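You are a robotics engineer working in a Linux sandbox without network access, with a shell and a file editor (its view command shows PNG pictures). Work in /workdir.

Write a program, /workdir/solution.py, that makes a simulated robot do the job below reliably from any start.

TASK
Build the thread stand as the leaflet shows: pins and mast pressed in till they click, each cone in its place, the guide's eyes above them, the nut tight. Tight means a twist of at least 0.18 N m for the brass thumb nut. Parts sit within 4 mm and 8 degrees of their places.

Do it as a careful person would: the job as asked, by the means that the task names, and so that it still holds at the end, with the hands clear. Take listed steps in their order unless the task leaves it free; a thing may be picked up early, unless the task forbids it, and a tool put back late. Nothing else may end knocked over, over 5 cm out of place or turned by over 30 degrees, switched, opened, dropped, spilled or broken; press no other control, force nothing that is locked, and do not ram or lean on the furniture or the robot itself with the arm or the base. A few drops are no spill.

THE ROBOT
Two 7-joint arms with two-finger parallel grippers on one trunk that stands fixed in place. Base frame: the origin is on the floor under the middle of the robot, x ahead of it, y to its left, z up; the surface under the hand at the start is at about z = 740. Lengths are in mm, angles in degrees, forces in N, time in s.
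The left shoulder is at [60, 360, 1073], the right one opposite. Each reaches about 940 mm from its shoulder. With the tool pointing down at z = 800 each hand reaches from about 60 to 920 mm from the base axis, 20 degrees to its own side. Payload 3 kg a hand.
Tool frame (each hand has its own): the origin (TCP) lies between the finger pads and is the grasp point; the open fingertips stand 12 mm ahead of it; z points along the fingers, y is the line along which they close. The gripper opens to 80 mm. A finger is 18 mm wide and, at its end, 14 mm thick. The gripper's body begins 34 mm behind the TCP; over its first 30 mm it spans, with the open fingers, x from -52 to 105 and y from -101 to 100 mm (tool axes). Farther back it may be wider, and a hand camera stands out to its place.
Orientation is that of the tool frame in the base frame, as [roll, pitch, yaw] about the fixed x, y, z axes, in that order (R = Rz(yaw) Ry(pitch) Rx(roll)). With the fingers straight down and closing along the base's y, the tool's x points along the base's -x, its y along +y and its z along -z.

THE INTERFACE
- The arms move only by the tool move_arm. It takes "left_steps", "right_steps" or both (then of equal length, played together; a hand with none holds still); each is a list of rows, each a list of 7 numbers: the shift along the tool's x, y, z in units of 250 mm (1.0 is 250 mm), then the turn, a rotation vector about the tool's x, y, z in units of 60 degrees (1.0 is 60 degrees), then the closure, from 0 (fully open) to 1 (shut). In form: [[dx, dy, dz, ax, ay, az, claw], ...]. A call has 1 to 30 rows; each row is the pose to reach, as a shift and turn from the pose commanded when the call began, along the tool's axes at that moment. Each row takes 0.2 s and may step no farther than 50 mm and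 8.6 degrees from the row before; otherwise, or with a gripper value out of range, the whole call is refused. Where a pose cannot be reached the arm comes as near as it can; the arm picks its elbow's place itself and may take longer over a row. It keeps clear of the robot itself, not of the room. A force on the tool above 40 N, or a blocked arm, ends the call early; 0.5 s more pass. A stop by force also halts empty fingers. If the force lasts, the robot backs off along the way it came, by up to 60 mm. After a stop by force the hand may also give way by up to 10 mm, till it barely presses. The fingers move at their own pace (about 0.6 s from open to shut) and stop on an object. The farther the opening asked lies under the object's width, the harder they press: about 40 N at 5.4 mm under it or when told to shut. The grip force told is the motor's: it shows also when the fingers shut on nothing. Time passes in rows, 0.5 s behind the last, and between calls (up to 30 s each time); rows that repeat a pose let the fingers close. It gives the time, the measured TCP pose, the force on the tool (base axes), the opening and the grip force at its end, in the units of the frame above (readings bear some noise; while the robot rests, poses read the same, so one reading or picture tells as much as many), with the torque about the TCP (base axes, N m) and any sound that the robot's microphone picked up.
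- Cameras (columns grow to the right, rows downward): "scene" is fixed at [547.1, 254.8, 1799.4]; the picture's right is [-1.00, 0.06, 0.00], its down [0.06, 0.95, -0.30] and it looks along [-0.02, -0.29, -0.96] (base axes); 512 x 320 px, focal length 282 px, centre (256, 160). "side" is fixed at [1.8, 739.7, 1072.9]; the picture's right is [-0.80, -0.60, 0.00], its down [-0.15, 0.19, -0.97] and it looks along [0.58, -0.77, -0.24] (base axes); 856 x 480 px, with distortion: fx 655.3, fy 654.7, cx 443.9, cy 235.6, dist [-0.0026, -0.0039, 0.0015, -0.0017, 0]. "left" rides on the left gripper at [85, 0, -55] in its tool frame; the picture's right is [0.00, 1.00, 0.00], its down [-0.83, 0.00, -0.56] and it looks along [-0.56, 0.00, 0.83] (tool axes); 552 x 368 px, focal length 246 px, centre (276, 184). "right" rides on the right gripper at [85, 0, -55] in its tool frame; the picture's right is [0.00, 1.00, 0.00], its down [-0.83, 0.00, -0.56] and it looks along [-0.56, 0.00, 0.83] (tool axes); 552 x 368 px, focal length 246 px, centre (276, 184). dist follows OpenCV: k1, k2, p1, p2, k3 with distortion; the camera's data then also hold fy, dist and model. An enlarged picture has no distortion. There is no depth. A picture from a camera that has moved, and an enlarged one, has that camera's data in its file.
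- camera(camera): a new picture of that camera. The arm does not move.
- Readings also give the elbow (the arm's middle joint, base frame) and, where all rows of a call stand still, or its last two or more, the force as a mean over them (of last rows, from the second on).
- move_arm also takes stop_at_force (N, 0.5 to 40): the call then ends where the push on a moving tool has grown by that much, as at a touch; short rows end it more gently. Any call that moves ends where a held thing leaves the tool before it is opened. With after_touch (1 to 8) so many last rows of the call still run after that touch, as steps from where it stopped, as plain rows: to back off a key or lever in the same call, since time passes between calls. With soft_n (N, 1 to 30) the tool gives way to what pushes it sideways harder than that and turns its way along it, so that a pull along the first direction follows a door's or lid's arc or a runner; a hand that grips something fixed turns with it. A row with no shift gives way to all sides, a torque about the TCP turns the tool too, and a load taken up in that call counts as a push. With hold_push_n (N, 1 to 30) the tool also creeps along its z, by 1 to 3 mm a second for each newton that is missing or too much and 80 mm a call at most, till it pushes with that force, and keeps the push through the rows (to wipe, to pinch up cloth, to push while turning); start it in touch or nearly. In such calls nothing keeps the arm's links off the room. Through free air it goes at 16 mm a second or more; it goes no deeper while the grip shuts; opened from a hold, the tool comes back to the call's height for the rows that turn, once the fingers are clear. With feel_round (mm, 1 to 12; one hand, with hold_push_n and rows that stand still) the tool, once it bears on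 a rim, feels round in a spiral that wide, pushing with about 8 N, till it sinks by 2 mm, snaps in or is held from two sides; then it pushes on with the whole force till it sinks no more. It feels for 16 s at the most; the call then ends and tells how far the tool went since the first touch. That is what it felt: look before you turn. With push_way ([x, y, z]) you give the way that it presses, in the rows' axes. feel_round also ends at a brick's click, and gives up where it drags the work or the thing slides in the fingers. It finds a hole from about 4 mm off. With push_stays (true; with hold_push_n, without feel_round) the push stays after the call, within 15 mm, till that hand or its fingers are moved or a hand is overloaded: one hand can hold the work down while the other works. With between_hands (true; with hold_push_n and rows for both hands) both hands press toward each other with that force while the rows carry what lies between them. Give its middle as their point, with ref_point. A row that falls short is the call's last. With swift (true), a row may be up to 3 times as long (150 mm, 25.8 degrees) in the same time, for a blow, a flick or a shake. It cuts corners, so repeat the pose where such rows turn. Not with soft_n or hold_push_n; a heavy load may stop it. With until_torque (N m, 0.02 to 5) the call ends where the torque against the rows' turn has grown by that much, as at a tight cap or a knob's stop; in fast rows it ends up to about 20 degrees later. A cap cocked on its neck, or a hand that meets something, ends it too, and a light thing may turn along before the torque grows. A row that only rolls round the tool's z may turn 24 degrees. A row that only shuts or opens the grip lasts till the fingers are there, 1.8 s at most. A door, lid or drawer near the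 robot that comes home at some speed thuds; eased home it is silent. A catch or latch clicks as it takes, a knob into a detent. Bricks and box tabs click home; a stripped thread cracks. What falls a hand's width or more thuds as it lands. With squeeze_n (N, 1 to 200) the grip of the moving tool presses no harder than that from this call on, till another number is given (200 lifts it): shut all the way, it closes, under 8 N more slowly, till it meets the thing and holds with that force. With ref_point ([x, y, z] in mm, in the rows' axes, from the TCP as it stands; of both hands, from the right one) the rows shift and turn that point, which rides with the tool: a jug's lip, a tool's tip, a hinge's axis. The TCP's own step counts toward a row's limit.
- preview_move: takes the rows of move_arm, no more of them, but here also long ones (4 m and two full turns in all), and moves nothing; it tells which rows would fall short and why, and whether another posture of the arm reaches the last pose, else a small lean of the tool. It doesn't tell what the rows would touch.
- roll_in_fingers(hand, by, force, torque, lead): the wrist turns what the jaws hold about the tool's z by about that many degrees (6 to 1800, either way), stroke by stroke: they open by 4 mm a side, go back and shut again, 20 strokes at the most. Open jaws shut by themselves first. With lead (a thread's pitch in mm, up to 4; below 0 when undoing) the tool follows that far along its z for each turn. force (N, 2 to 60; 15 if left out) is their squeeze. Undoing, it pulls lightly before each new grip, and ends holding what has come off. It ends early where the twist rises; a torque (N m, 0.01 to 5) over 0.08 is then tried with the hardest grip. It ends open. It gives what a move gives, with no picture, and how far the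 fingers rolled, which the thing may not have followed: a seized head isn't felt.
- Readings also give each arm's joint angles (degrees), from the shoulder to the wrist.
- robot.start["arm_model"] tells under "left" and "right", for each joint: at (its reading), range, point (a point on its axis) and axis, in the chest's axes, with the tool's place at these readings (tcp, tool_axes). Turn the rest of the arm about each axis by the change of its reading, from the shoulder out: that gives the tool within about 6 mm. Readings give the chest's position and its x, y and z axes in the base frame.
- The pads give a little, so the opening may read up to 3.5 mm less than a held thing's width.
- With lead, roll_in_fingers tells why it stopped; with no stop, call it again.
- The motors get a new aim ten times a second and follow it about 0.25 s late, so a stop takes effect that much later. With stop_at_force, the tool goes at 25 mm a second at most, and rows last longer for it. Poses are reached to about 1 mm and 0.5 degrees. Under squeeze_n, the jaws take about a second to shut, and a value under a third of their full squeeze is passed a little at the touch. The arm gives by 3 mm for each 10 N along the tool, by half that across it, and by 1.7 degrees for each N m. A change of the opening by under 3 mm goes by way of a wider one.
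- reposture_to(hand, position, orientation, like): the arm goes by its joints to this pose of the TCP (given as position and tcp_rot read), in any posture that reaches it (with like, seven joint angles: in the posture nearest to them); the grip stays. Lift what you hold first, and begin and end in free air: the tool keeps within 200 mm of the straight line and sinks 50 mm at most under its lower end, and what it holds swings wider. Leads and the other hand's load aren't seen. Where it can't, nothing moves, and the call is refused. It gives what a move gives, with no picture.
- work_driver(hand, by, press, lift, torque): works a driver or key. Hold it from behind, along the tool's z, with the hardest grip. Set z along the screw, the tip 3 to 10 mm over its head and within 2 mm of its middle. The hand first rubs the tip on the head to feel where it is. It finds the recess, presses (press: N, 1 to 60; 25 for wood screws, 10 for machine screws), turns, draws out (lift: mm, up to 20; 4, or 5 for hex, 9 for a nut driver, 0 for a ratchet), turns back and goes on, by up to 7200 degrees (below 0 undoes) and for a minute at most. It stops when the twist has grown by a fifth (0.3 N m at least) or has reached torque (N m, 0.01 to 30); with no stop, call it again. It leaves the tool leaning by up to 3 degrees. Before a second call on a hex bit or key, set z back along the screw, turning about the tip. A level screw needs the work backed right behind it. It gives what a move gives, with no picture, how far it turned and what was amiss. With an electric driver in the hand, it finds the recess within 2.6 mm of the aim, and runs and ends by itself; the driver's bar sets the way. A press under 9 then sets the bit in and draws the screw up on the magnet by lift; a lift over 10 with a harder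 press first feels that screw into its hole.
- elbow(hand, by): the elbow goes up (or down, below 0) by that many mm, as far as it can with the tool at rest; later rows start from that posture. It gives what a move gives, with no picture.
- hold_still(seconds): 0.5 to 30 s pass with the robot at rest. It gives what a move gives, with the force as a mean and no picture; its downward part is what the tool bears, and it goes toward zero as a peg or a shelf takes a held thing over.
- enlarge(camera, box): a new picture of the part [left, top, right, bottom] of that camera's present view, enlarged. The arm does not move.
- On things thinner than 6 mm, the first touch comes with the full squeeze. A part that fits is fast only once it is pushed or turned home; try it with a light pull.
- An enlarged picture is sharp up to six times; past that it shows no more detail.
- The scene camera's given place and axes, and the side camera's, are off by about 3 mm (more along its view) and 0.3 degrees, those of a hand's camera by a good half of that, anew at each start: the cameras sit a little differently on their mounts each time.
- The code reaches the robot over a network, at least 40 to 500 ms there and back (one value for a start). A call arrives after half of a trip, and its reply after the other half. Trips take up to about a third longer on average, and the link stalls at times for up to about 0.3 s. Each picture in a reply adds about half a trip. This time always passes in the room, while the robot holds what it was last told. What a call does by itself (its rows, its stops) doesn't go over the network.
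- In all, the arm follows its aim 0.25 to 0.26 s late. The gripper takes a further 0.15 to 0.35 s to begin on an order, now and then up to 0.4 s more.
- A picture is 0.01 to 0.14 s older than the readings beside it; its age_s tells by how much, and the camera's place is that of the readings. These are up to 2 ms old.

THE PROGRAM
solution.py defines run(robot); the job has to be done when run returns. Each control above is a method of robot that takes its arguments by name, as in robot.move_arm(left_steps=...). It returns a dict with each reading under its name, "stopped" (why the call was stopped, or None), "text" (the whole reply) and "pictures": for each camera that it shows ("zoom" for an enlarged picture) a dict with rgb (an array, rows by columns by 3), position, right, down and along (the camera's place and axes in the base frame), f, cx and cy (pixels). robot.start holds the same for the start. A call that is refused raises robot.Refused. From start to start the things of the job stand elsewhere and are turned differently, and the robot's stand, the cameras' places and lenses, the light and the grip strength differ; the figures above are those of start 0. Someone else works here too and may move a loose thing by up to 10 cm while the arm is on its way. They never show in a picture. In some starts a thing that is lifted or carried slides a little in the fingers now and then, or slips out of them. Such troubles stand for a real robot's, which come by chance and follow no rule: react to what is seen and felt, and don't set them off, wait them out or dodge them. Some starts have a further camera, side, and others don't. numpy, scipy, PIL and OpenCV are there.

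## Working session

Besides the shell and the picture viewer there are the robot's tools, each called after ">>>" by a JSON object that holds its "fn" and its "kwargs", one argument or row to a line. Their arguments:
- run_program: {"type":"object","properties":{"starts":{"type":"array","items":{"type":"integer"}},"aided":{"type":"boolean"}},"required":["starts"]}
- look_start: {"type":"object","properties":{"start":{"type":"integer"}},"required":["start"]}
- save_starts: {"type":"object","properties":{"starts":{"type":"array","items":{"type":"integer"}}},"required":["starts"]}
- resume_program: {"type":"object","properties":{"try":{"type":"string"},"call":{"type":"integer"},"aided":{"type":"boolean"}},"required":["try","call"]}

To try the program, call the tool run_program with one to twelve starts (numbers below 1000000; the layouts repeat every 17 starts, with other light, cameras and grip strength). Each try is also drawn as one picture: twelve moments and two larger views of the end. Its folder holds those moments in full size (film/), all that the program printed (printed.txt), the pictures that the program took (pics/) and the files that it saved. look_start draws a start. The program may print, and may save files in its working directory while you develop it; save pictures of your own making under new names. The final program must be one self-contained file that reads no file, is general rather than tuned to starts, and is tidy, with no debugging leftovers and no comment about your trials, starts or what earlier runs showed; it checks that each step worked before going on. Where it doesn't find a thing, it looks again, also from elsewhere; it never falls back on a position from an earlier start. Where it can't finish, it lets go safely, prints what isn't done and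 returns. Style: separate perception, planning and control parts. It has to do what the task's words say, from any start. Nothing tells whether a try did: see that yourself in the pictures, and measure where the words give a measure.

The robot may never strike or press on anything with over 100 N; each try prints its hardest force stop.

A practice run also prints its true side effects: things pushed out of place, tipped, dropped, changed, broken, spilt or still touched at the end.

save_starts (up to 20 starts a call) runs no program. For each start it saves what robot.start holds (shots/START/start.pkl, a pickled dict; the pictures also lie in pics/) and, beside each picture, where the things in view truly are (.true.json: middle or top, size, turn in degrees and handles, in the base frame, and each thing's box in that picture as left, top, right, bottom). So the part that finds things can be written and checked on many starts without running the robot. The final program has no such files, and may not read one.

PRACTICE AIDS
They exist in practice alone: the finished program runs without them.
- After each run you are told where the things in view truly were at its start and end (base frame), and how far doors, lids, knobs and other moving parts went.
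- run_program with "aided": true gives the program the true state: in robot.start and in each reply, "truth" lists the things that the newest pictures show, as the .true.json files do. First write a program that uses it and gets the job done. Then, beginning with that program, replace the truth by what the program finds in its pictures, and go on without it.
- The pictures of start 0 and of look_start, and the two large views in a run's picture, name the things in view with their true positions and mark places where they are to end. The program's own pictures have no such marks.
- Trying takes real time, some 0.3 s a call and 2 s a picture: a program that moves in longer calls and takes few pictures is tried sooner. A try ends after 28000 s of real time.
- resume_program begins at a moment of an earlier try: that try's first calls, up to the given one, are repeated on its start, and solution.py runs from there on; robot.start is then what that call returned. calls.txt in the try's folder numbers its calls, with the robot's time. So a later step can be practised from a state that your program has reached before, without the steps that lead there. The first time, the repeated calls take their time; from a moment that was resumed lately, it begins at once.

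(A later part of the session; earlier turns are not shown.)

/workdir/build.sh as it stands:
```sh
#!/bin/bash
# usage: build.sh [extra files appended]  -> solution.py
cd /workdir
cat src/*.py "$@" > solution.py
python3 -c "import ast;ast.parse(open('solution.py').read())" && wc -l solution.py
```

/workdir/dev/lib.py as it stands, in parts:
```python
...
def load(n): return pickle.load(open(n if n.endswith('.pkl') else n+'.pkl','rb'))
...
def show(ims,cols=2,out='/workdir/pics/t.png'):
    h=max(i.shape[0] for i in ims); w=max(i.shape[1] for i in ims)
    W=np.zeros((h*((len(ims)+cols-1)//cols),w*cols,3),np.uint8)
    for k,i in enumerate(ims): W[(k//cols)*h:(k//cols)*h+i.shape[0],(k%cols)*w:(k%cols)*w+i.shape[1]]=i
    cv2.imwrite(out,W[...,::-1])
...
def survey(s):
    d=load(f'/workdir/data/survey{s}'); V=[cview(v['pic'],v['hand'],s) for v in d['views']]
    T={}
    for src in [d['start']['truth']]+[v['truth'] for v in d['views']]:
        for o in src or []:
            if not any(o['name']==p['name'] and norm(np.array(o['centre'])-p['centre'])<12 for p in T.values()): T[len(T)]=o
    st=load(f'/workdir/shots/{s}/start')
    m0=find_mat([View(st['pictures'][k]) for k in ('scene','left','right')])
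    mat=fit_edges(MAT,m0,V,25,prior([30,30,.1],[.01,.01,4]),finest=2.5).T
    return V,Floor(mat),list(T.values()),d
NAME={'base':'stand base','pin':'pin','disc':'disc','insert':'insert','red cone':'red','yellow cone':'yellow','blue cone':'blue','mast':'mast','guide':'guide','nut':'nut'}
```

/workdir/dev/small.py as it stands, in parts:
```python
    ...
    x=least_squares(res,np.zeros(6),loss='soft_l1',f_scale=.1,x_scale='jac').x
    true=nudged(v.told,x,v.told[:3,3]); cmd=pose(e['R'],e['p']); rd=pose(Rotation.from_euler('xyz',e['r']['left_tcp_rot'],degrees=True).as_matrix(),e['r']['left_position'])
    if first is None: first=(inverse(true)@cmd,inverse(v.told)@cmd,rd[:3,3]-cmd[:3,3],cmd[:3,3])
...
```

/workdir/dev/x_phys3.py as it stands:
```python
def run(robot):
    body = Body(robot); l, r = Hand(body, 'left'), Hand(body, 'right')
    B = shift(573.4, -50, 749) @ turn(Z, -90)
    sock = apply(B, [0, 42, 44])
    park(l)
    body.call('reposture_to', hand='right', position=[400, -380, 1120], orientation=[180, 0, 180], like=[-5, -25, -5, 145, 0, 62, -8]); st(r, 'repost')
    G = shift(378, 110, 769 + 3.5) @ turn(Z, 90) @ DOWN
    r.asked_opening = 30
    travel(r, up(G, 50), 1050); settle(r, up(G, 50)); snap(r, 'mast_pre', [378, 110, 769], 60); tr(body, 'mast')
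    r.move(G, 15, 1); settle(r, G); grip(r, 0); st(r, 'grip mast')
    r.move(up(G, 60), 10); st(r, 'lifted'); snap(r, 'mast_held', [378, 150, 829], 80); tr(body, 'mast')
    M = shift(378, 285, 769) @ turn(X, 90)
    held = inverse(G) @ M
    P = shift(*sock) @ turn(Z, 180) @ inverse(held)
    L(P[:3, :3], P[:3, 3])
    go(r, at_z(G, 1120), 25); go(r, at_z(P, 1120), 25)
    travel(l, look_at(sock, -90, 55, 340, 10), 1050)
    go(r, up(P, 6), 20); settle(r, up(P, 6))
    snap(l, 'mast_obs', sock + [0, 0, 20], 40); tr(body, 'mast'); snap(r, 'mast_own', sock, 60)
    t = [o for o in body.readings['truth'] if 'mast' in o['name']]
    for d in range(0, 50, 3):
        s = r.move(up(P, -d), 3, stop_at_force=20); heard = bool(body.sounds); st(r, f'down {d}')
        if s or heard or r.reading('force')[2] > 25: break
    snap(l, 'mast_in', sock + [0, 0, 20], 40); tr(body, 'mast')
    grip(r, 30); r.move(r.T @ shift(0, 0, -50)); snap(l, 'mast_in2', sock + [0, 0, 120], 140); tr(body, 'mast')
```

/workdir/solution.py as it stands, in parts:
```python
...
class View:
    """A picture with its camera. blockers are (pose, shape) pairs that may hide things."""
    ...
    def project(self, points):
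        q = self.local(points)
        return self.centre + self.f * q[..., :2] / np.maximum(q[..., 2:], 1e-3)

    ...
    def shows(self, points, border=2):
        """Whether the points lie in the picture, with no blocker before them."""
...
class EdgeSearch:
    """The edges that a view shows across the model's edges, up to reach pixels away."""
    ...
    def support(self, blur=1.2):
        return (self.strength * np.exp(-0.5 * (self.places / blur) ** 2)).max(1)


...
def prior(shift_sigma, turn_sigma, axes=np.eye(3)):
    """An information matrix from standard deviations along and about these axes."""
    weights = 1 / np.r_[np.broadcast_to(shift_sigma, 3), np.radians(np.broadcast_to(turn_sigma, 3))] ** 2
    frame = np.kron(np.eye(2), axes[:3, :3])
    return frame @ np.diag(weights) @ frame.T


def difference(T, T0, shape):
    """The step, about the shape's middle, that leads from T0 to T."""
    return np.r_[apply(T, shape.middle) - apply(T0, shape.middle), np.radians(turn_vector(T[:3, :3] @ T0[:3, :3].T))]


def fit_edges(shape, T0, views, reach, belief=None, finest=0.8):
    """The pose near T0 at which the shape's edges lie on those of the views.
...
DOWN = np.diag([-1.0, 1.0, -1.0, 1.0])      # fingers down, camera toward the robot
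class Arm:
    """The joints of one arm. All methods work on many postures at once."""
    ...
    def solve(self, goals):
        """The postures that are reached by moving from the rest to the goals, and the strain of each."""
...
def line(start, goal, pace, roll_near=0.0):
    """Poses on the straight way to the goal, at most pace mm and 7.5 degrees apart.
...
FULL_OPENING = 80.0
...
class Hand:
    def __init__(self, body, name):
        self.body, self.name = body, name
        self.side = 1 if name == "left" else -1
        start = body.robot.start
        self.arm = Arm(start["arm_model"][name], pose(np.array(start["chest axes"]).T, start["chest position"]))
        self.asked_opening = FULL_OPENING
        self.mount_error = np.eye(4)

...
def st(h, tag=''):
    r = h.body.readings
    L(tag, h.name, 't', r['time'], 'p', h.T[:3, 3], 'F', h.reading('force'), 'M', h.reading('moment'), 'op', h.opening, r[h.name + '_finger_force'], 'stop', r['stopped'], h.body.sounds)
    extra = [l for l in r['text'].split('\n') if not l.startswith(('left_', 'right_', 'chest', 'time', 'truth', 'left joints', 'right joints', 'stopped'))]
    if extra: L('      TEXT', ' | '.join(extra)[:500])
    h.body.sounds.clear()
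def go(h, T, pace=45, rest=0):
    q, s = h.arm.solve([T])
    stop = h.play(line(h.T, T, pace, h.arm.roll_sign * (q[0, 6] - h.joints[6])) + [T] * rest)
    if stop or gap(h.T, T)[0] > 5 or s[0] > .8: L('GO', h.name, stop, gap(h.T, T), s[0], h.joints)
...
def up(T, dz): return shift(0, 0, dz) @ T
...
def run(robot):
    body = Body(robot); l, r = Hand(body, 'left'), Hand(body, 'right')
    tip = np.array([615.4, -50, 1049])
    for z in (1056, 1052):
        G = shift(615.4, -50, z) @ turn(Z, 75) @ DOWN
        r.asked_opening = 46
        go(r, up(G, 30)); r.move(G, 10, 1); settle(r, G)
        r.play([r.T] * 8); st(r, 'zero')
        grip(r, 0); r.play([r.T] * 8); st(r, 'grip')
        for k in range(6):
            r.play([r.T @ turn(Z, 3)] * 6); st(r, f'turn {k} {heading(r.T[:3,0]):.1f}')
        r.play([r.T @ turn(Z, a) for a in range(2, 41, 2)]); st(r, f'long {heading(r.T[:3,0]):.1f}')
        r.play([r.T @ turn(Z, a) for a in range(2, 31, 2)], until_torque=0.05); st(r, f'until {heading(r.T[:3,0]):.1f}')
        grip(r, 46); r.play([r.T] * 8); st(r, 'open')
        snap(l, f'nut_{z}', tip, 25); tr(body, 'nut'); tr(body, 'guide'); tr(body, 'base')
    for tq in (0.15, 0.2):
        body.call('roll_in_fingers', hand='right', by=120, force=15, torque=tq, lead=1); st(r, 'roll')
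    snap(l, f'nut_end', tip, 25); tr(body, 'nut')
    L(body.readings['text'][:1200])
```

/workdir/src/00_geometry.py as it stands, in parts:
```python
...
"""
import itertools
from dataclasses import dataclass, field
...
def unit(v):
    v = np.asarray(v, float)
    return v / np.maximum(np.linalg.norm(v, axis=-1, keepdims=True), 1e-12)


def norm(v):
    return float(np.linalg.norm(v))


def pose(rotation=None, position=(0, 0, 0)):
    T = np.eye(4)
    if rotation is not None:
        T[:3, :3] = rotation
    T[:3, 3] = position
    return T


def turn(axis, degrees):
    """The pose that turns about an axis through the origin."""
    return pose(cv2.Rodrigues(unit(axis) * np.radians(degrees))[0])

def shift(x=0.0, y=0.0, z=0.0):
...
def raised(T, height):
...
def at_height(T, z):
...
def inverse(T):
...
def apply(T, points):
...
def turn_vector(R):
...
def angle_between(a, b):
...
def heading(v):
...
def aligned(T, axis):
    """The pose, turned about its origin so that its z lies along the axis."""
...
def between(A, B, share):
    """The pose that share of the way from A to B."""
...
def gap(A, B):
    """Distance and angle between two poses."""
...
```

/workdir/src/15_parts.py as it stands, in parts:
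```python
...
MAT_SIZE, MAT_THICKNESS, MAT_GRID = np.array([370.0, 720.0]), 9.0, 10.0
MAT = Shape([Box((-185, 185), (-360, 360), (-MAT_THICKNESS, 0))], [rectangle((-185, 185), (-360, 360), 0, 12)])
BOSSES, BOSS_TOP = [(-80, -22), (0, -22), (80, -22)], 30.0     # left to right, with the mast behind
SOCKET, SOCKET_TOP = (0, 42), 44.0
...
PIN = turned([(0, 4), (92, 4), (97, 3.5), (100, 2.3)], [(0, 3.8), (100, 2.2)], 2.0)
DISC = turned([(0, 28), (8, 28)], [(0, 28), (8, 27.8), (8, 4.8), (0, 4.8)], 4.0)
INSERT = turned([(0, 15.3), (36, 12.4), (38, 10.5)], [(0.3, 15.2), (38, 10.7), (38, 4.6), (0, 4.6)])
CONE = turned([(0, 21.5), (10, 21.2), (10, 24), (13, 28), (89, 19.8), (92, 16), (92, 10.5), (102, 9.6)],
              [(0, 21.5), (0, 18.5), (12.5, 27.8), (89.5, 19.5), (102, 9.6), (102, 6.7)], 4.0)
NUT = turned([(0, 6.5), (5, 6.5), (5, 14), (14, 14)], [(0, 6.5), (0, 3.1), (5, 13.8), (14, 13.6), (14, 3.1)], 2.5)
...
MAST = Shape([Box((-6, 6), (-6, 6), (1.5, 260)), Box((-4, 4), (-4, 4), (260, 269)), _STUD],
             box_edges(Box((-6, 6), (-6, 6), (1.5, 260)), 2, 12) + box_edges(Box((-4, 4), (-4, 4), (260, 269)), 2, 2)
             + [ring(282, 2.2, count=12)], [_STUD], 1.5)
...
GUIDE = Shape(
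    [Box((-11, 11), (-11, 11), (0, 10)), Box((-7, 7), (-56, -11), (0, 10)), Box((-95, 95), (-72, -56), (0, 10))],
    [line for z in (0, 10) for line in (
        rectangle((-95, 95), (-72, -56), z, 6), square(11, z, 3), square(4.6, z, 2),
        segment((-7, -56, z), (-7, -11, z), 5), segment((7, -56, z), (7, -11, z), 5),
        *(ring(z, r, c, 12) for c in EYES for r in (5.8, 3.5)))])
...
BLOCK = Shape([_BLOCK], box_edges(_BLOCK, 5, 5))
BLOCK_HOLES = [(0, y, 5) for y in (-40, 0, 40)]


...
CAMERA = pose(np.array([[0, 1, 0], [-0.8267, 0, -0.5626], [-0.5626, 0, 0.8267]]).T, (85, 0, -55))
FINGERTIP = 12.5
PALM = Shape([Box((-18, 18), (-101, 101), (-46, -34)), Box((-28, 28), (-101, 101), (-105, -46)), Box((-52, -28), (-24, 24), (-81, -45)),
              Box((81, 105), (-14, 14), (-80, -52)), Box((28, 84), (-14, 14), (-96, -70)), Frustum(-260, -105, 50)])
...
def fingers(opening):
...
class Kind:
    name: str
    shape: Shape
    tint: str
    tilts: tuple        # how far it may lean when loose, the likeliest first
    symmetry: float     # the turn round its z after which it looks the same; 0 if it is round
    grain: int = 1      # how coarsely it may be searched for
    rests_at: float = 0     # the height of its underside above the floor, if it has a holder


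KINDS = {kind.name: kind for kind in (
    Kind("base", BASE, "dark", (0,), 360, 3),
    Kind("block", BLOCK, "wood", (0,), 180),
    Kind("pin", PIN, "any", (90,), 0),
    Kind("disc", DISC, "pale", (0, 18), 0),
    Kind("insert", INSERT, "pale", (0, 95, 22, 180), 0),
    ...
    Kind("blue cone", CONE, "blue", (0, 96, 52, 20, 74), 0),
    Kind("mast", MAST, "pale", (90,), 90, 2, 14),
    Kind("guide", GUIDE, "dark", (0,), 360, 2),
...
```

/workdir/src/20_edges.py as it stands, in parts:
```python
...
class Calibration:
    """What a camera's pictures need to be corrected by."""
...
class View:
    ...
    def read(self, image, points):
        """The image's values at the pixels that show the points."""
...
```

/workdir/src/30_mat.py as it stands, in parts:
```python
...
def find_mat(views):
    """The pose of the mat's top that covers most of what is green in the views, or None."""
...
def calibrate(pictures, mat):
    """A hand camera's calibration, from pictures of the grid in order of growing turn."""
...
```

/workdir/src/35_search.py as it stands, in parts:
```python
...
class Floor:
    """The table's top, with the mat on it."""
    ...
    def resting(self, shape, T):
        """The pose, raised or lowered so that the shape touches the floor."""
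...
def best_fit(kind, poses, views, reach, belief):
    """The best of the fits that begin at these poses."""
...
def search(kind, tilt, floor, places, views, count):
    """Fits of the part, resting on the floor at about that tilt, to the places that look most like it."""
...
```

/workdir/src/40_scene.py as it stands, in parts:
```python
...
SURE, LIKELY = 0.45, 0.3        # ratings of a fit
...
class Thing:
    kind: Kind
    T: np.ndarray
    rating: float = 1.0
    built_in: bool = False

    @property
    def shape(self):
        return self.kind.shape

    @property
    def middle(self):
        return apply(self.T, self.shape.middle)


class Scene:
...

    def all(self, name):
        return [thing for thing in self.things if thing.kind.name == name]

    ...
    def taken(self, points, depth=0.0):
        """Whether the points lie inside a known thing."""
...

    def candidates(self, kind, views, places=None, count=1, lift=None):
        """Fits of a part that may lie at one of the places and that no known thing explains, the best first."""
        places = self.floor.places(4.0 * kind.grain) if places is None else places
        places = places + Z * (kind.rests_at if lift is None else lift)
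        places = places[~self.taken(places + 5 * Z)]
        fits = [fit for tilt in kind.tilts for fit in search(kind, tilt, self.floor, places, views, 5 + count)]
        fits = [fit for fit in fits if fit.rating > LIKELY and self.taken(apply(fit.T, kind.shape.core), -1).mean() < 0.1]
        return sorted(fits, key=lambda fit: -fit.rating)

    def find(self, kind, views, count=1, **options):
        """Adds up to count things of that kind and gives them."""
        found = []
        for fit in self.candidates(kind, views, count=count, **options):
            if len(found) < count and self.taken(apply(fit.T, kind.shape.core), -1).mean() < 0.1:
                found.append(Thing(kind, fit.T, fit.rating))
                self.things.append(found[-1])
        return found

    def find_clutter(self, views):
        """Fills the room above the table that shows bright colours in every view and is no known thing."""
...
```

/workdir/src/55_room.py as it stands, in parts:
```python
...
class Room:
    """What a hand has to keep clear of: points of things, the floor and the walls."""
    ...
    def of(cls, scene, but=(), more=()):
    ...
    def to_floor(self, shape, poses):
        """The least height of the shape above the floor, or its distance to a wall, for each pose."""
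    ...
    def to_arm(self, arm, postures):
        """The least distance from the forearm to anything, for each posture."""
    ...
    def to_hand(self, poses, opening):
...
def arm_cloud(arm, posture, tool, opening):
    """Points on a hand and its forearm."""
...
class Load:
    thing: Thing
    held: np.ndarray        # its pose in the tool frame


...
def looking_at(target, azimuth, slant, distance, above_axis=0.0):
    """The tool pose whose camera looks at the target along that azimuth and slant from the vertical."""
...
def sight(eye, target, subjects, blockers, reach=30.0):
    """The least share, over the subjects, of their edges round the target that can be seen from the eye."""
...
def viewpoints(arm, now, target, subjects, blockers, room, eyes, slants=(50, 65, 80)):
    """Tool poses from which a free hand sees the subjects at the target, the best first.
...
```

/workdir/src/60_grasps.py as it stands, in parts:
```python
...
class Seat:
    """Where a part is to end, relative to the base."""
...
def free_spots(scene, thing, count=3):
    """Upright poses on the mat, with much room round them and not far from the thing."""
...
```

```bash
cd /workdir; cat > src/45_closeups.py <<'E'


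# ======================================================================================
# Perception: close looks at things whose place is nearly known
# ======================================================================================


def refit_loose(thing, views, reach=5.0):
    """A resting thing's fit near its known pose."""
    flat = thing.kind.symmetry or abs(thing.T[2, 2]) > 0.9995
    return best_fit(thing.kind, [thing.T], views, reach, prior([reach, reach, 0.4 if flat else 1], [0.3, 0.3, 3] if flat else 3))


def refit_post(thing, views):
    """The fit of a pin or the mast that stands in its hole, where it may lean a little."""
    foot, length = thing.T[:3, 3], 2 * thing.shape.middle[2]
    lean = np.degrees(2.5 / length)
    belief = prior(0.4, [lean, lean, 1], lever=foot - thing.middle)
    fit = best_fit(thing.kind, [thing.T], views, 3, belief)
    others = [thing.T @ turn(way, 1.3 * lean) for way in (X, -X, Y, -Y)]
    other = best_fit(thing.kind, others, views, 2, belief)
    return other if other.rating > fit.rating + 0.02 else fit


def refit_held(kind, tool, held, views):
    """The fit of a part in the fingers, where it may have slid along them or turned between them."""
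    belief = prior([4, 0.4, 4], [1.5, 5, 1.5], tool, tool[:3, 3] - apply(tool @ held, kind.shape.middle))
    fit = best_fit(kind, [tool @ held], views, 4, belief)
    if fit.rating < SURE:
        swings = np.degrees([-6, 0, 6] / np.float64(max(kind.shape.radius, 20)))
        slid = [tool @ shift(x, 0, z) @ turn(Y, a) @ held for x in (-8, 0, 8) for z in (-8, 0, 8) for a in swings]
        other = best_fit(kind, slid, views, 5, belief)
        if other.rating > fit.rating + 0.06:
            return other
    return fit


def refit_on_post(kind, seat, depth, views):
    """The fit of a part that was let go on a post: at its seat, or caught higher up."""
    belief = prior([1.5, 1.5, 3], 4)
    fit = best_fit(kind, [seat], views, 3, belief)
    if fit.rating < SURE:
        other = best_fit(kind, [raised(seat, h) for h in np.arange(6, depth + 6, 6)], views, 4, belief)
        if other.rating > fit.rating + 0.1:
            return other
    return fit


def untwisted_mast(T, views):
    """The better of the mast's fits either way round."""
    flipped = T @ shift(0, 0, 282) @ turn(Y, 180)
    poses = [A @ shift(0, 0, along) for A in (T, flipped) for along in range(-32, 33, 8)]
    return best_fit(KINDS["mast"], poses, views, 5, prior([5, 5, 0.5], [0.3, 0.3, 2]))
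E
python3 - <<'E'
p='/workdir/src/45_closeups.py'; s=open(p).read()
s=s.replace("untwisted_mast","refit_mast").replace("The better of the mast's fits either way round.","The best fit of the lying mast either way round; its ends are too small to count in a search.")
open(p,'w').write(s)
p='/workdir/src/40_scene.py'; s=open(p).read()
s=s.replace("if fit.rating > LIKELY and self.taken(apply(fit.T, kind.shape.core), -1).mean() < 0.1]","if fit.rating > LIKELY and self.has_room(kind, fit.T)]")
s=s.replace("if len(found) < count and self.taken(apply(fit.T, kind.shape.core), -1).mean() < 0.1:","if len(found) < count and self.has_room(kind, fit.T):")
s=s.replace('''    def candidates(''','''    def has_room(self, kind, T):
        """Whether a part could be there, without lying in the floor or in a known thing."""
        sunk = self.floor.resting(kind.shape, T)[2, 3] - T[2, 3]
        return (sunk < 5 or kind.symmetry) and self.taken(apply(T, kind.shape.core), -1).mean() < 0.2

    def move_base(self, T):
        """Sets the base's pose, and with it that of all that is built in."""
        change = T @ inverse(self.base.T)
        for thing in self.things:
            if thing.built_in:
                thing.T = change @ thing.T

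    def candidates(''')
s=s.replace('''    def all(self, name):''','''    @property
    def base(self):
        return self.all("base")[0]

    def loose(self, name):
        return [thing for thing in self.all(name) if not thing.built_in]

    def all(self, name):''')
s=s.replace('''        places = self.floor.places(4.0 * kind.grain) if places is None else places
        places = places + Z * (kind.rests_at if lift is None else lift)
''','''        places = (self.floor.places(4.0 * kind.grain) if places is None else places) + lift * Z
''').replace("count=1, lift=None):","count=1, lift=0.0):")
open(p,'w').write(s)
p='/workdir/src/15_parts.py'; s=open(p).read()
s=s.replace("    rests_at: float = 0     # the height of its underside above the floor, if it has a holder\n","").replace("90, 2, 14)","90, 2)")
s=s.replace("BLOCK_HOLES = [(0, y, 5) for y in (-40, 0, 40)]","BLOCK_HOLES = [(0, y, 5) for y in (-40, 0, 40)]\nCRADLE_HEIGHT = 14.0")
open(p,'w').write(s)
E
cat > src/70_hand.py <<'E'


# ======================================================================================
# Control: the hands
# ======================================================================================


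class Trouble(Exception):
    """A step did not work. The job looks again and tries anew."""


class Body:
    """The robot and its latest readings."""

    def __init__(self, robot):
        self.robot, self.readings = robot, dict(robot.start)
        self.sounds = ""

    def call(self, control, **arguments):
        try:
            reply = getattr(self.robot, control)(**arguments)
        except self.robot.Refused as refusal:
            raise Trouble(f"{control} was refused: {refusal}") from refusal
        self.readings.update(reply)
        self.sounds += str(reply.get("heard") or "")
        return reply


class Hand:
    def __init__(self, body, name):
        self.body, self.name = body, name
        self.side = 1 if name == "left" else -1
        start = body.robot.start
        self.arm = Arm(start["arm_model"][name], pose(np.array(start["chest axes"]).T, start["chest position"]))
        self.calibration = Calibration()
        self.asked_opening = FULL_OPENING
        self.load = None

    def reading(self, key):
        return np.array(self.body.readings[f"{self.name}_{key}"], float)

    @property
    def T(self):
        rotation = Rotation.from_euler("xyz", self.reading("tcp_rot"), degrees=True).as_matrix()
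        return self.calibration.frame @ pose(rotation, self.reading("position"))

    @property
    def joints(self):
        return self.reading("joint angles")

    @property
    def opening(self):
        return float(self.reading("opening"))

    @property
    def cloud(self):
        return arm_cloud(self.arm, self.joints, self.T, self.opening)

    @property
    def blockers(self):
        return [(self.T, PALM), (self.T, fingers(round(self.opening)))]

    def rows(self, poses):
        back, claw = inverse(self.T), 1 - self.asked_opening / FULL_OPENING
        return [np.r_[(back @ T)[:3, 3] / 250, turn_vector(back @ T) / 60, claw].tolist() for T in poses]

    def play(self, poses, **options):
        """Moves through poses that lie a row apart. Gives the reason for a stop, if there was one."""
        poses, stop = list(poses), None
        while poses and not stop:
            poses = line(self.T, poses[0], 47) + poses[1:]
            count = len(poses) if len(poses) <= 23 else 20
            stop = self.body.call("move_arm", **{f"{self.name}_steps": self.rows(poses[:count])}, **options)["stopped"]
            poses = poses[count:]
            self.check_load()
        return stop

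    def check_load(self):
        if self.load:
            self.load.thing.T = self.T @ self.load.held
            if self.opening < 0.7 * self.load.width - 2:
                name, self.load = self.load.thing.kind.name, None
                raise Trouble(f"the {name} slipped out of the fingers")

    def move(self, goal, pace=35.0, rest=0, **options):
        return self.play(line(self.T, goal, pace) + [goal] * rest, **options)

    def feel_to(self, goal, pace=5.0, force=6.0):
        """Moves slowly and stops at a touch. Gives how far from the goal it ended."""
        for _ in range(2):
            before = self.reading("force")
            if not self.move(goal, pace, stop_at_force=force) or norm(self.reading("force") - before) > 2:
                break
        return gap(self.T, goal)[0]

    def settle(self, goal, within=0.35):
        for _ in range(4):
            distance, angle = gap(self.T, goal)
            if distance < within and angle < 0.5:
                return
            self.move(between(self.T, goal, 1.0 if distance > 2 else 0.8), 8, rest=1)

    def open_to(self, opening):
        self.load, self.asked_opening = None, min(opening, FULL_OPENING)
        self.play([self.T])

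    def shut(self):
        self.asked_opening = 0.0
        self.play([self.T])

    def picture(self, box):
        return self.body.call("enlarge", camera=self.name, box=[float(b) for b in box])["pictures"]["zoom"]

    def box_round(self, point, half):
        """The part of this hand's picture that shows half mm to all sides of the point."""
        size = np.array([552.0, 368.0])
        q = apply(inverse(self.T @ CAMERA), point)
        scale = 246 / max(q[2], 30)
        reach = np.clip(half * scale / size[1], 1 / 12, 0.499) * size
        middle = np.clip(size / 2 + scale * q[:2], reach, size - reach)
        return [*(middle - reach), *(middle + reach)]
E
sed -i 's/^    held: np.ndarray        # its pose in the tool frame/&\n    width: float/' src/55_room.py
cat > src/75_crew.py <<'E'


# ======================================================================================
# Control: both hands, going about the table and looking at it
# ======================================================================================

WIDE_BOX = (92, 0, 460, 245.33)     # the part of a hand camera's picture that the fingers leave free

# Places of the camera above the mat's middle (y toward the hand's own side), its heading and its slant.
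OVERVIEW = [((-50, 50, 381), 0, 2), ((95, 50, 381), 0, 26), ((95, 245, 381), 0, 26), ((95, 440, 381), 0, 26),
            ((-50, 440, 381), 0, 2), ((-50, 245, 381), 0, 2), ((150, 60, 311), 80, 45), ((-35, 200, 301), -90, 14),
            ((65, 120, 331), -165, 9)]


class Crew:
    def __init__(self, robot):
        self.body = Body(robot)
        self.hands = [Hand(self.body, "left"), Hand(self.body, "right")]
        self.scene = None

    def other(self, hand):
        return self.hands[hand is self.hands[0]]

    def room_for(self, hand, with_other=True):
        more = [self.other(hand).cloud] if with_other else []
        return Room.of(self.scene, but=[hand.load.thing] if hand.load else [], more=more)

    def route(self, hand, goal):
        opening = hand.opening if hand.load else max(hand.opening, hand.asked_opening)
        return route(hand.arm, hand.joints, hand.T, goal, self.room_for(hand), opening, hand.load)

    def parking(self, hand):
        return shift(400, max(hand.side * 380, self.scene.floor.mat[1, 3] - 470), 1120) @ DOWN

    def in_way(self, hand, goal):
        """Whether the other arm is near where this one is to go."""
        postures = hand.arm.solve([goal])[0]
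        room = Room(self.scene.floor, [self.other(hand).cloud])
        return min(room.to_hand([goal, raised(goal, -60)], FULL_OPENING).min(), room.to_arm(hand.arm, postures)[0]) < 30

    def travel(self, hand, goal, may_ask=True):
        """Goes to the goal through free air; the other hand makes way if it has to."""
        other = self.other(hand)
        may_ask = may_ask and not other.load and gap(other.T, self.parking(other))[0] > 30
        clear, poses = (0, []) if may_ask and self.in_way(hand, goal) else self.route(hand, goal)
        if may_ask and (clear < 20 or max(T[2, 3] for T in poses) > max(hand.T[2, 3], goal[2, 3], 1000) + 80):
            self.park(other)
            clear, poses = self.route(hand, goal)
        if clear < 5:
            raise Trouble(f"the {hand.name} hand finds no free way")
        stop = hand.play(poses + poses[-1:])
        if not stop and not self.arrived(hand, goal):
            stop = hand.move(goal, rest=1, stop_at_force=15)
        if stop or not self.arrived(hand, goal):
            raise Trouble(f"the {hand.name} hand did not get through ({stop})")

    @staticmethod
    def arrived(hand, goal):
        distance, angle = gap(hand.T, goal)
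        return distance < 6 and angle < 3

    def park(self, hand):
        goal = self.parking(hand)
        if not self.arrived(hand, goal):
            self.travel(hand, goal, may_ask=False)
        easy = hand.arm.solve([goal])[0][0]
        if np.abs(hand.joints - easy).max() > 45 and not hand.load:
            hand.body.call("reposture_to", hand=hand.name, position=goal[:3, 3].tolist(), orientation=[180, 0, 180], like=easy.tolist())

    def view(self, hand, box, but=()):
        blockers = [b for h in self.hands for b in h.blockers]
        return View(hand.picture(box), hand.calibration, blockers)

    def look(self, hand, point, half):
        return self.view(hand, hand.box_round(point, half))

    def among(self, views, thing):
        """The views, with all other known things as blockers."""
        views = [copy.copy(view) for view in views]
        for view in views:
            view.blockers = view.blockers + self.scene.blockers(but=[thing])
        return views

    def overview(self, hand, stations=OVERVIEW):
        """Pictures of the hand's side of the table."""
        self.park(self.other(hand))
        pictures, side = [], hand.side
        for (x, y, z), azimuth, slant in stations:
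            goal = looking_at(self.scene.floor.mat[:3, 3] + [x, side * y, z], side * azimuth, slant, 0)
            self.travel(hand, goal)
            pictures.append(hand.picture(WIDE_BOX))
        return pictures

    def watch(self, hand, target, subjects, eyes, half, **options):
        """A view of the target that the free hand takes from a good place."""
        blockers = self.scene.blockers() + self.other(hand).blockers
        for goal in viewpoints(hand.arm, hand.T, target, subjects, blockers, self.room_for(hand), eyes, **options)[:4]:
            if not self.arrived(hand, goal):
                clear, poses = self.route(hand, goal)
                if clear < 15 or hand.play(poses + poses[-1:] * 2) or gap(hand.T, goal)[0] > 40:
                    continue
            return self.look(hand, target, half)
        return None

    def look_over(self, hand, place, turned=0):
        """Wide views of the floor round a place, from three sides."""
        views = []
        for azimuth in (-70, 0, 70):
            poses = [looking_at(place, azimuth + turned + extra, slant, distance) for extra in (0, 25, -25) for slant, distance in ((20, 360), (10, 420))]
            room = self.room_for(hand, with_other=False)
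            postures, strains = hand.arm.solve(poses)
            clear = np.min([room.to_hand(poses, FULL_OPENING), room.to_floor(PALM, poses), room.to_arm(hand.arm, postures)], 0)
            for i in np.flatnonzero((strains < 0.9) & (clear > 25))[:1]:
                self.travel(hand, poses[i])
                views.append(self.view(hand, WIDE_BOX))
        return views
E
sed -i 's/^import itertools/import copy/' src/00_geometry.py
sed -i 's/def view(self, hand, box, but=()):/def view(self, hand, box):/' src/75_crew.py
cat > src/80_finder.py <<'E'


# ======================================================================================
# Control: finding the things, at the start and whenever one is not where it was
# ======================================================================================

STOCK = {"base": 1, "block": 1, "red cone": 1, "yellow cone": 1, "blue cone": 1, "leaflet": 1, "mast": 1,
         "guide": 1, "disc": 3, "insert": 3, "nut": 1}


class Finder:
    def __init__(self, crew):
        self.crew = crew

    @property
    def scene(self):
        return self.crew.scene

    def begin(self):
        """Finds the mat, calibrates the hand cameras on it and finds all things."""
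        crew, pictures = self.crew, self.crew.body.robot.start["pictures"]
        mat = find_mat([View(pictures[name]) for name in ("scene", "left", "right") if name in pictures])
        if mat is None:
            raise Trouble("the mat is not to be seen")
        crew.scene = Scene(mat)
        for hand in crew.hands:
            hand.move(at_height(hand.T, max(hand.T[2, 3], 1080)))
        pictures = {hand: crew.overview(hand) for hand in crew.hands}
        views = [View(picture) for hand in crew.hands for picture in pictures[hand]]
        mat = fit_edges(MAT, mat, views, 25, prior([30, 30, 0.1], [0.01, 0.01, 4]), finest=2.5).T
        for hand in crew.hands:
            hand.calibration = calibrate(pictures[hand], mat)
        views = [View(picture, hand.calibration) for hand in crew.hands for picture in pictures[hand]]
        crew.scene = Scene(fit_edges(MAT, mat, views, 4, prior([5, 5, 0.01], [0.01, 0.01, 1]), finest=1.5).T)
        self.take_stock(views)
        self.scene.find_clutter(views)
        self.complete()

    def take_stock(self, views, names=STOCK, near=None, radius=0.0):
        """Adds to the scene what it lacks of these things and the views show."""
        scene = self.scene
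        for name in names:
            kind, count = KINDS[name], STOCK.get(name, 3) - len(scene.all(name))
            if count <= 0:
                continue
            places = scene.floor.places(4.0 * kind.grain, near, radius)
            if name == "leaflet":
                places = places[places[:, 0] > scene.floor.mat[0, 3] + MAT_SIZE[0] / 2]
            found = scene.find(kind, views, count, places=places, lift=CRADLE_HEIGHT * (name == "mast"))
            if name == "mast":
                for thing in found or scene.find(kind, views, places=places):
                    thing.T = refit_mast(thing.T, [v for v in views if v.shows(apply(thing.T, MAST.core)).any()]).T
            elif name == "block" and found:
                scene.things += [Thing(KINDS["pin"], found[0].T @ shift(*hole)) for hole in BLOCK_HOLES]
            elif name == "base" and found:
                found[0].built_in = True

    def missing(self):
        return [name for name, count in {**STOCK, "pin": 3}.items() if len(self.scene.all(name)) < count]

    def complete(self):
        """Looks from other places for what has not been found, or not surely."""
        for thing in [t for t in self.scene.things if t.rating < SURE and t.kind.name not in ("leaflet", "block")]:
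            self.find_again(thing, everywhere=False)
        if self.missing():
            self.search_everywhere()

    def search_everywhere(self):
        """Each hand looks over the table anew, from places between its first ones and beyond the middle."""
        crew, views = self.crew, []
        stations = [((x, y, 385), 0, slant) for x, slant, ys in ((-90, 2, (340, 140, -60)), (120, 22, (-60, 140, 340))) for y in ys]
        for hand in crew.hands:
            views += [View(picture, hand.calibration) for picture in crew.overview(hand, stations)]
        self.take_stock(views, self.missing())

    def find_again(self, thing, hand=None, everywhere=True):
        """Finds a thing that is not where it was. Gives it, or None."""
        crew, scene, name = self.crew, self.scene, thing.kind.name
        place = np.r_[thing.middle[:2], scene.floor.mat[2, 3]]
        hand = hand or crew.hands[int(place[1] < 0)]
        views = crew.look_over(hand, place)
        if name == "base":
            return self.find_base(views, place)
        scene.things.remove(thing)
        known = list(scene.things)
        self.take_stock(views, [name], place, 220)
        if everywhere and len(scene.things) == len(known):
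            self.search_everywhere()
        return next((t for t in scene.all(name) if t not in known), None)

    def find_base(self, views, place):
        scene, kind = self.scene, KINDS["base"]
        fits = search(kind, 0, Floor(scene.floor.mat), Floor(scene.floor.mat).places(12.0, place, 140), views, 8)
        fit = max(fits, key=lambda fit: fit.rating, default=None)
        if fit and fit.rating > LIKELY:
            scene.move_base(fit.T)
            return scene.base
        return None
E
cat > src/85_handling.py <<'E'


# ======================================================================================
# Control: taking a part and setting it in
# ======================================================================================


class Moved(Trouble):
    """A thing is not where it was."""

    def __init__(self, thing):
        super().__init__(f"the {thing.kind.name} is not where it was")
        self.thing = thing


class Handling:
    """One part's way, by a plan, from where it lies to its goal."""

    def __init__(self, crew, thing, plan):
        self.crew, self.scene, self.thing, self.plan = crew, crew.scene, thing, plan
        self.hand, self.helper = plan.hand, crew.other(plan.hand)
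        self.opening = min(plan.grasp.width + SPARE, FULL_OPENING)
        self.taken_at = None

    def pick(self):
        hand, thing, grasp = self.hand, self.thing, self.plan.grasp
        thing.T = self.plan.part
        hand.asked_opening = self.opening
        self.crew.travel(hand, raised(thing.T @ grasp.T, HOVER))
        self.look_at_part()
        goal = thing.T @ grasp.T
        room = self.crew.room_for(hand, with_other=False)
        goal = raised(goal, max(0.8 - room.to_floor(fingers(round(self.opening)), [goal])[0], 0))
        hand.settle(raised(goal, HOVER - 10), 1.5)
        if hand.feel_to(raised(goal, 2), 8) > 3.5:
            raise Moved(thing)
        hand.settle(goal, 0.6)
        hand.shut()
        if not -5 < hand.opening - grasp.width < 3:
            hand.open_to(self.opening)
            raise Moved(thing)
        self.taken_at = hand.T
        hand.load = Load(thing, centred(inverse(hand.T) @ thing.T, thing.kind, inverse(grasp.T)), grasp.width)
        if self.plan.way_out.any():
            hand.feel_to(shift(*self.plan.way_out) @ hand.T, 3, 8)
        if hand.feel_to(raised(hand.T, 15), 5, 12) > 6:
            raise Trouble(f"the {thing.kind.name} does not come free")
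        hand.move(raised(hand.T, HOVER - 15), 15)

    def look_at_part(self):
        thing = self.thing
        view = self.crew.look(self.hand, thing.middle, min(thing.shape.radius + 20, 120))
        fit = refit_loose(thing, self.crew.among([view], thing))
        if fit.rating < LIKELY and fit.seen > 0.2:
            raise Moved(thing)
        thing.T = fit.T

    def set_down(self, goal):
        """Stands the part on the floor and lets go."""
        hand = self.hand
        tool = goal @ inverse(hand.load.held)
        self.crew.travel(hand, raised(tool, 35))
        self.measure_load(hand.load.thing.middle, [])
        tool = goal @ inverse(hand.load.held)
        hand.settle(raised(tool, 20), 1.0)
        hand.feel_to(raised(tool, -3), 3, 3)
        self.let_go()
        self.thing.T = self.scene.floor.resting(self.thing.shape, goal)

    def put_back(self):
        """Returns the part to where it was taken from."""
        self.crew.travel(self.hand, raised(shift(*self.plan.way_out) @ self.taken_at, HOVER))
        self.hand.feel_to(shift(*self.plan.way_out) @ self.taken_at, 4, 4)
        self.let_go()

    def let_go(self):
        self.hand.open_to(self.opening - 3)
        self.hand.feel_to(self.retreat(), 10, 12)

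    def retreat(self):
        """A pose at which the open fingers are clear of the part and of its post."""
        tool = self.hand.T
        if self.thing.shape is MAST and self.thing.T[2, 2] > 0.9:
            return tool @ shift(0, 0, -45)
        top = apply(self.thing.T, self.thing.shape.points)[:, 2].max()
        return raised(tool, max(top + 40 - tool[2, 3], 45))

    def measure_load(self, target, hosts):
        """Looks at the held part with both cameras and updates its pose in the fingers. Gives the views."""
        crew, hand, thing = self.crew, self.hand, self.thing
        half = 55 if thing.shape in (CONE, DISC, GUIDE) else 40
        eye = (hand.T @ CAMERA)[:3, 3]
        own = sight(eye, target, [thing], self.scene.blockers() + hand.blockers) > 0.2 and thing.shape is not MAST
        views = [crew.look(hand, (target + hand.T[:3, 3]) / 2, half + norm(target - hand.T[:3, 3]) / 4)] if own else []
        while len(views) < 2:
            view = crew.watch(self.helper, target, [thing, *hosts], [v.eye for v in views], half)
            if view is None:
                break
            views.append(view)
        if not views:
            raise Trouble(f"the {thing.kind.name} cannot be seen in the fingers")
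        fit = refit_held(thing.kind, hand.T, hand.load.held, crew.among(views, thing))
        if fit.rating > 0.7 * LIKELY:
            hand.load.held, thing.T = inverse(hand.T) @ fit.T, fit.T
        return views


def centred(held, kind, planned):
    """A part's pose in the tool frame once the fingers have drawn it to their middle and squared it."""
    held = planned.copy() if kind.symmetry else aligned(held, unit(held[:3, 2] * [1, 0, 1])) if kind.shape is not DISC else held
    grip = apply(inverse(planned), np.zeros(3)) * [0, 0, 1] if not kind.symmetry else apply(inverse(planned), np.zeros(3))
    return shift(0, -apply(held, grip)[1]) @ held


class Fitting(Handling):
    """A part's way to its seat in the stand."""

    def __init__(self, crew, thing, plan, seat):
        super().__init__(crew, thing, plan)
        self.seat = seat
        self.spin = inverse(self.scene.base.T @ seat.T) @ plan.goal

    @property
    def end(self):
        """The part's pose at its seat; on a post it follows the post's lean."""
        end, host = self.scene.base.T @ self.seat.T @ self.spin, self.seat.host
        if host is self.scene.base:
            return end
        along = (end[2, 3] - host.T[2, 3]) / host.T[2, 2]
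        return pose(end[:3, :3], apply(host.T, [0, 0, along]))

    def above(self, height):
        """The tool's pose with the part that far above its seat."""
        lean = Z if self.seat.host is self.scene.base else self.seat.host.T[:3, 2]
        return shift(*(lean * min(height, self.seat.depth) + Z * max(height - self.seat.depth, 0))) @ self.end @ inverse(self.hand.load.held)

    @property
    def height(self):
        return self.thing.T[2, 3] - self.end[2, 3]

    def line_up(self):
        """Brings the part just over its seat's mouth, by sight."""
        hand, depth = self.hand, self.seat.depth
        for clearance in (16, 8, 8):
            views = self.measure_load(self.end[:3, 3] + (depth + clearance / 2) * Z, [self.seat.host])
            self.measure_host(views)
            distance, angle = gap(hand.T, self.above(depth + clearance))
            if distance < 5 and angle < 2.5:
                break
            hand.settle(self.above(depth + 8), 1.0)
        hand.move(self.above(depth + 2.5), 4, rest=1)
        hand.settle(self.above(depth + 2.5))

    def measure_host(self, views):
        scene, host = self.scene, self.seat.host
        fit = refit_loose(scene.base, self.crew.among(views, scene.base), 3)
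        if host is scene.base:
            if fit.rating < LIKELY:
                raise Moved(scene.base)
            scene.move_base(fit.T)
            return
        fit = refit_post(host, self.crew.among(views, host))
        if fit.rating < 0.7 * LIKELY:
            raise Moved(scene.base)
        host.T = fit.T

    def go_in(self, height, force):
        """Lowers the part to that height above its seat, feeling for the mouth if it bears on the rim."""
        hand, depth = self.hand, self.seat.depth
        hand.feel_to(self.above(max(depth - 9, height)), 2, 5)
        if self.height > depth - 4:
            hand.play([hand.T] * 3, hold_push_n=8, feel_round=4, push_way=(hand.T[:3, :3].T @ -Z).tolist())
        if self.height > depth - 4:
            return False
        hand.feel_to(self.above(height), 2.5 if depth < 30 else 6, force)
        return True

    def insert(self):
        """Sets the part in, in up to three goes, and lets go of it."""
        self.crew.travel(self.hand, self.above(self.seat.depth + 16))
        for _ in range(3):
            self.line_up()
            if self.seat_part():
                self.let_go()
                return
            self.hand.move(self.above(self.seat.depth + 16), 8, stop_at_force=12)
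        raise Trouble(f"the {self.thing.kind.name} does not go in")

    def seat_part(self):
        slide = self.plan.slide
        return self.go_in(slide if slide else -1.5, 6) and self.height < max(slide, self.seat.slide) + 3

    def retreat(self):
        tool = super().retreat()
        if self.seat.host.shape is PIN:
            tool = at_height(tool, max(tool[2, 3], apply(self.seat.host.T, [0, 0, 100])[2] + 35))
        return tool

    def verify(self):
        """Looks whether the part sits in its seat, and enters its pose."""
        thing, end = self.thing, self.end
        thing.T = end
        target = apply(end, [0, 0, thing.shape.middle[2]])
        half = max(min(thing.shape.radius, 60), self.seat.depth * 0.7) + 15
        views = [self.crew.look(hand, target, half) for hand in self.crew.hands]
        fit = refit_on_post(thing.kind, end, self.seat.depth, self.crew.among(views, thing))
        thing.built_in = True
        return fit


class Pressing(Fitting):
    """The way of a part that is pressed in till it clicks."""

    def seat_part(self):
        hand, body = self.hand, self.crew.body
        body.sounds = ""
        if not self.go_in(-1.5, 12):
            return False
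        for force in (16, 22, 30):
            if "snap" in body.sounds:
                return True
            hand.move(raised(hand.T, -2 - force / 5), 1.5, rest=1, stop_at_force=force)
        return "snap" in body.sounds or self.holds_fast()

    def holds_fast(self):
        hand = self.hand
        hand.move(raised(hand.T, 2), 1)
        return hand.feel_to(raised(hand.T, 7), 1.5, 5) > 2.5


class Screwing(Fitting):
    """The nut's way onto the stud and down it."""

    TIGHT, FIRM = 0.2, 0.3      # N m

    def seat_part(self):
        hand = self.hand
        hand.feel_to(self.above(self.seat.depth - 8), 1.5, 4)
        hand.load = None
        for _ in range(7):
            if self.roll(1800, self.TIGHT):
                break
            floor = self.end[2, 3] + FINGERTIP + 2.5
            if hand.T[2, 3] < floor:
                hand.move(at_height(hand.T, floor), 2)
        else:
            return False
        self.roll(120, self.FIRM)
        self.thing.T = self.end
        return True

    def roll(self, by, torque):
        """Turns the nut on. Gives whether the twist rose to that torque."""
        reply = self.crew.body.call("roll_in_fingers", hand=self.hand.name, by=by, force=15, torque=torque, lead=1)
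        return "torque" in str(reply["stopped"])
E
cat > src/90_job.py <<'E'


# ======================================================================================
# The job, in the leaflet's order
# ======================================================================================


@dataclass(eq=False)
class Step:
    title: str
    kind: str
    seat: tuple         # x, y, z in the base's frame
    depth: float
    slide: float
    host: str           # the title of the step whose part this one goes onto
    way: type = Fitting
    thing: Thing = None


def leaflet_steps():
    """The leaflet's steps in groups; within a group the order is free."""
    sides = list(zip(("left", "middle", "right"), BOSSES, ("red", "yellow", "blue")))
    return [
        [Step(f"{side} pin", "pin", (*boss, 18), 12, 0, "", Pressing) for side, boss, _ in sides],
        [Step(f"{side} disc", "disc", (*boss, 30), 88, 24, f"{side} pin") for side, boss, _ in sides],
        [Step(f"{side} insert", "insert", (*boss, 38), 80, 24, f"{side} pin") for side, boss, _ in sides],
        [Step(f"{colour} cone", f"{colour} cone", (*boss, 38), 80, 18, f"{side} pin") for side, boss, colour in sides],
        [Step("mast", "mast", (*SOCKET, 18), 26, 0, "", Pressing)],
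        [Step("guide", "guide", (*SOCKET, 278), 22, 0, "mast")],
        [Step("nut", "nut", (*SOCKET, 288), 12, 0, "mast", Screwing)]]


class Job:
    def __init__(self, robot):
        self.crew = Crew(robot)
        self.finder = Finder(self.crew)
        self.groups = leaflet_steps()
        self.handling = None

    @property
    def scene(self):
        return self.crew.scene

    def undone(self, steps=None):
        return [step for step in (steps or sum(self.groups, [])) if step.thing is None]

    def seat(self, step):
        hosts = [s.thing for group in self.groups for s in group if s.title == step.host]
        return Seat(shift(*step.seat), step.depth, step.slide, hosts[0] if hosts else self.scene.base)

    def build(self):
        for group in self.groups:
            troubles = 0
            while self.undone(group):
                try:
                    self.advance(self.undone(group)[troubles % len(self.undone(group))])
                except Trouble as trouble:
                    troubles += 1
                    print(f"{trouble}; trying again")
                    if troubles > 4 + 2 * len(group):
                        raise
                    self.recover(trouble)

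    def advance(self, step):
        """Does the step, or stands its part where it can be taken better."""
        crew, scene = self.crew, self.scene
        self.handling = None
        if not scene.loose(step.kind) or not scene.all("base"):
            self.finder.search_everywhere()
            raise Trouble(f"the {step.kind} had to be looked for")
        seat = self.seat(step)
        suits = lambda grasp: step.way is not Screwing or grasp.pitch == 0
        things = sorted(scene.loose(step.kind), key=lambda t: (t.T[2, 2] < 0.999, norm(t.middle - scene.base.middle)))
        for thing in things:
            plan = plan_transfer(crew.hands, scene, thing, [scene.base.T @ seat.T], seat, suits)
            if plan and plan.cost < 3.5:
                return self.fit(step, step.way(crew, thing, plan, seat))
            detour = plan_transfer(crew.hands, scene, thing, free_spots(scene, thing)) if thing.shape in (DISC, INSERT, CONE, NUT) else None
            if detour and (not plan or detour.cost + 1.5 < plan.cost):
                self.handling = Handling(crew, thing, detour)
                self.handling.pick()
                return self.handling.set_down(detour.goal)
            if plan:
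                return self.fit(step, step.way(crew, thing, plan, seat))
        raise Moved(things[0])

    def fit(self, step, fitting):
        self.handling = fitting
        fitting.pick()
        fitting.insert()
        fitting.verify()
        step.thing = fitting.thing
        print(f"{step.title}: done")

    def recover(self, trouble):
        """Frees the hands and finds what is no longer where it was."""
        handling = self.handling
        lost = [trouble.thing] if isinstance(trouble, Moved) else []
        if handling:
            hand = handling.hand
            try:
                hand.feel_to(raised(hand.T, 40), 8, 15)
                if hand.load:
                    handling.put_back()
            except Trouble as more:
                print(more)
            if not hand.load:
                hand.open_to(handling.opening)
                lost += [handling.thing] if handling.taken_at is not None and handling.thing not in lost else []
        for thing in lost:
            self.finder.find_again(thing)

    def finish(self):
        """Lets go of what is held and takes the hands away."""
        for hand in self.crew.hands:
            try:
                if hand.load:
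                    self.handling.put_back()
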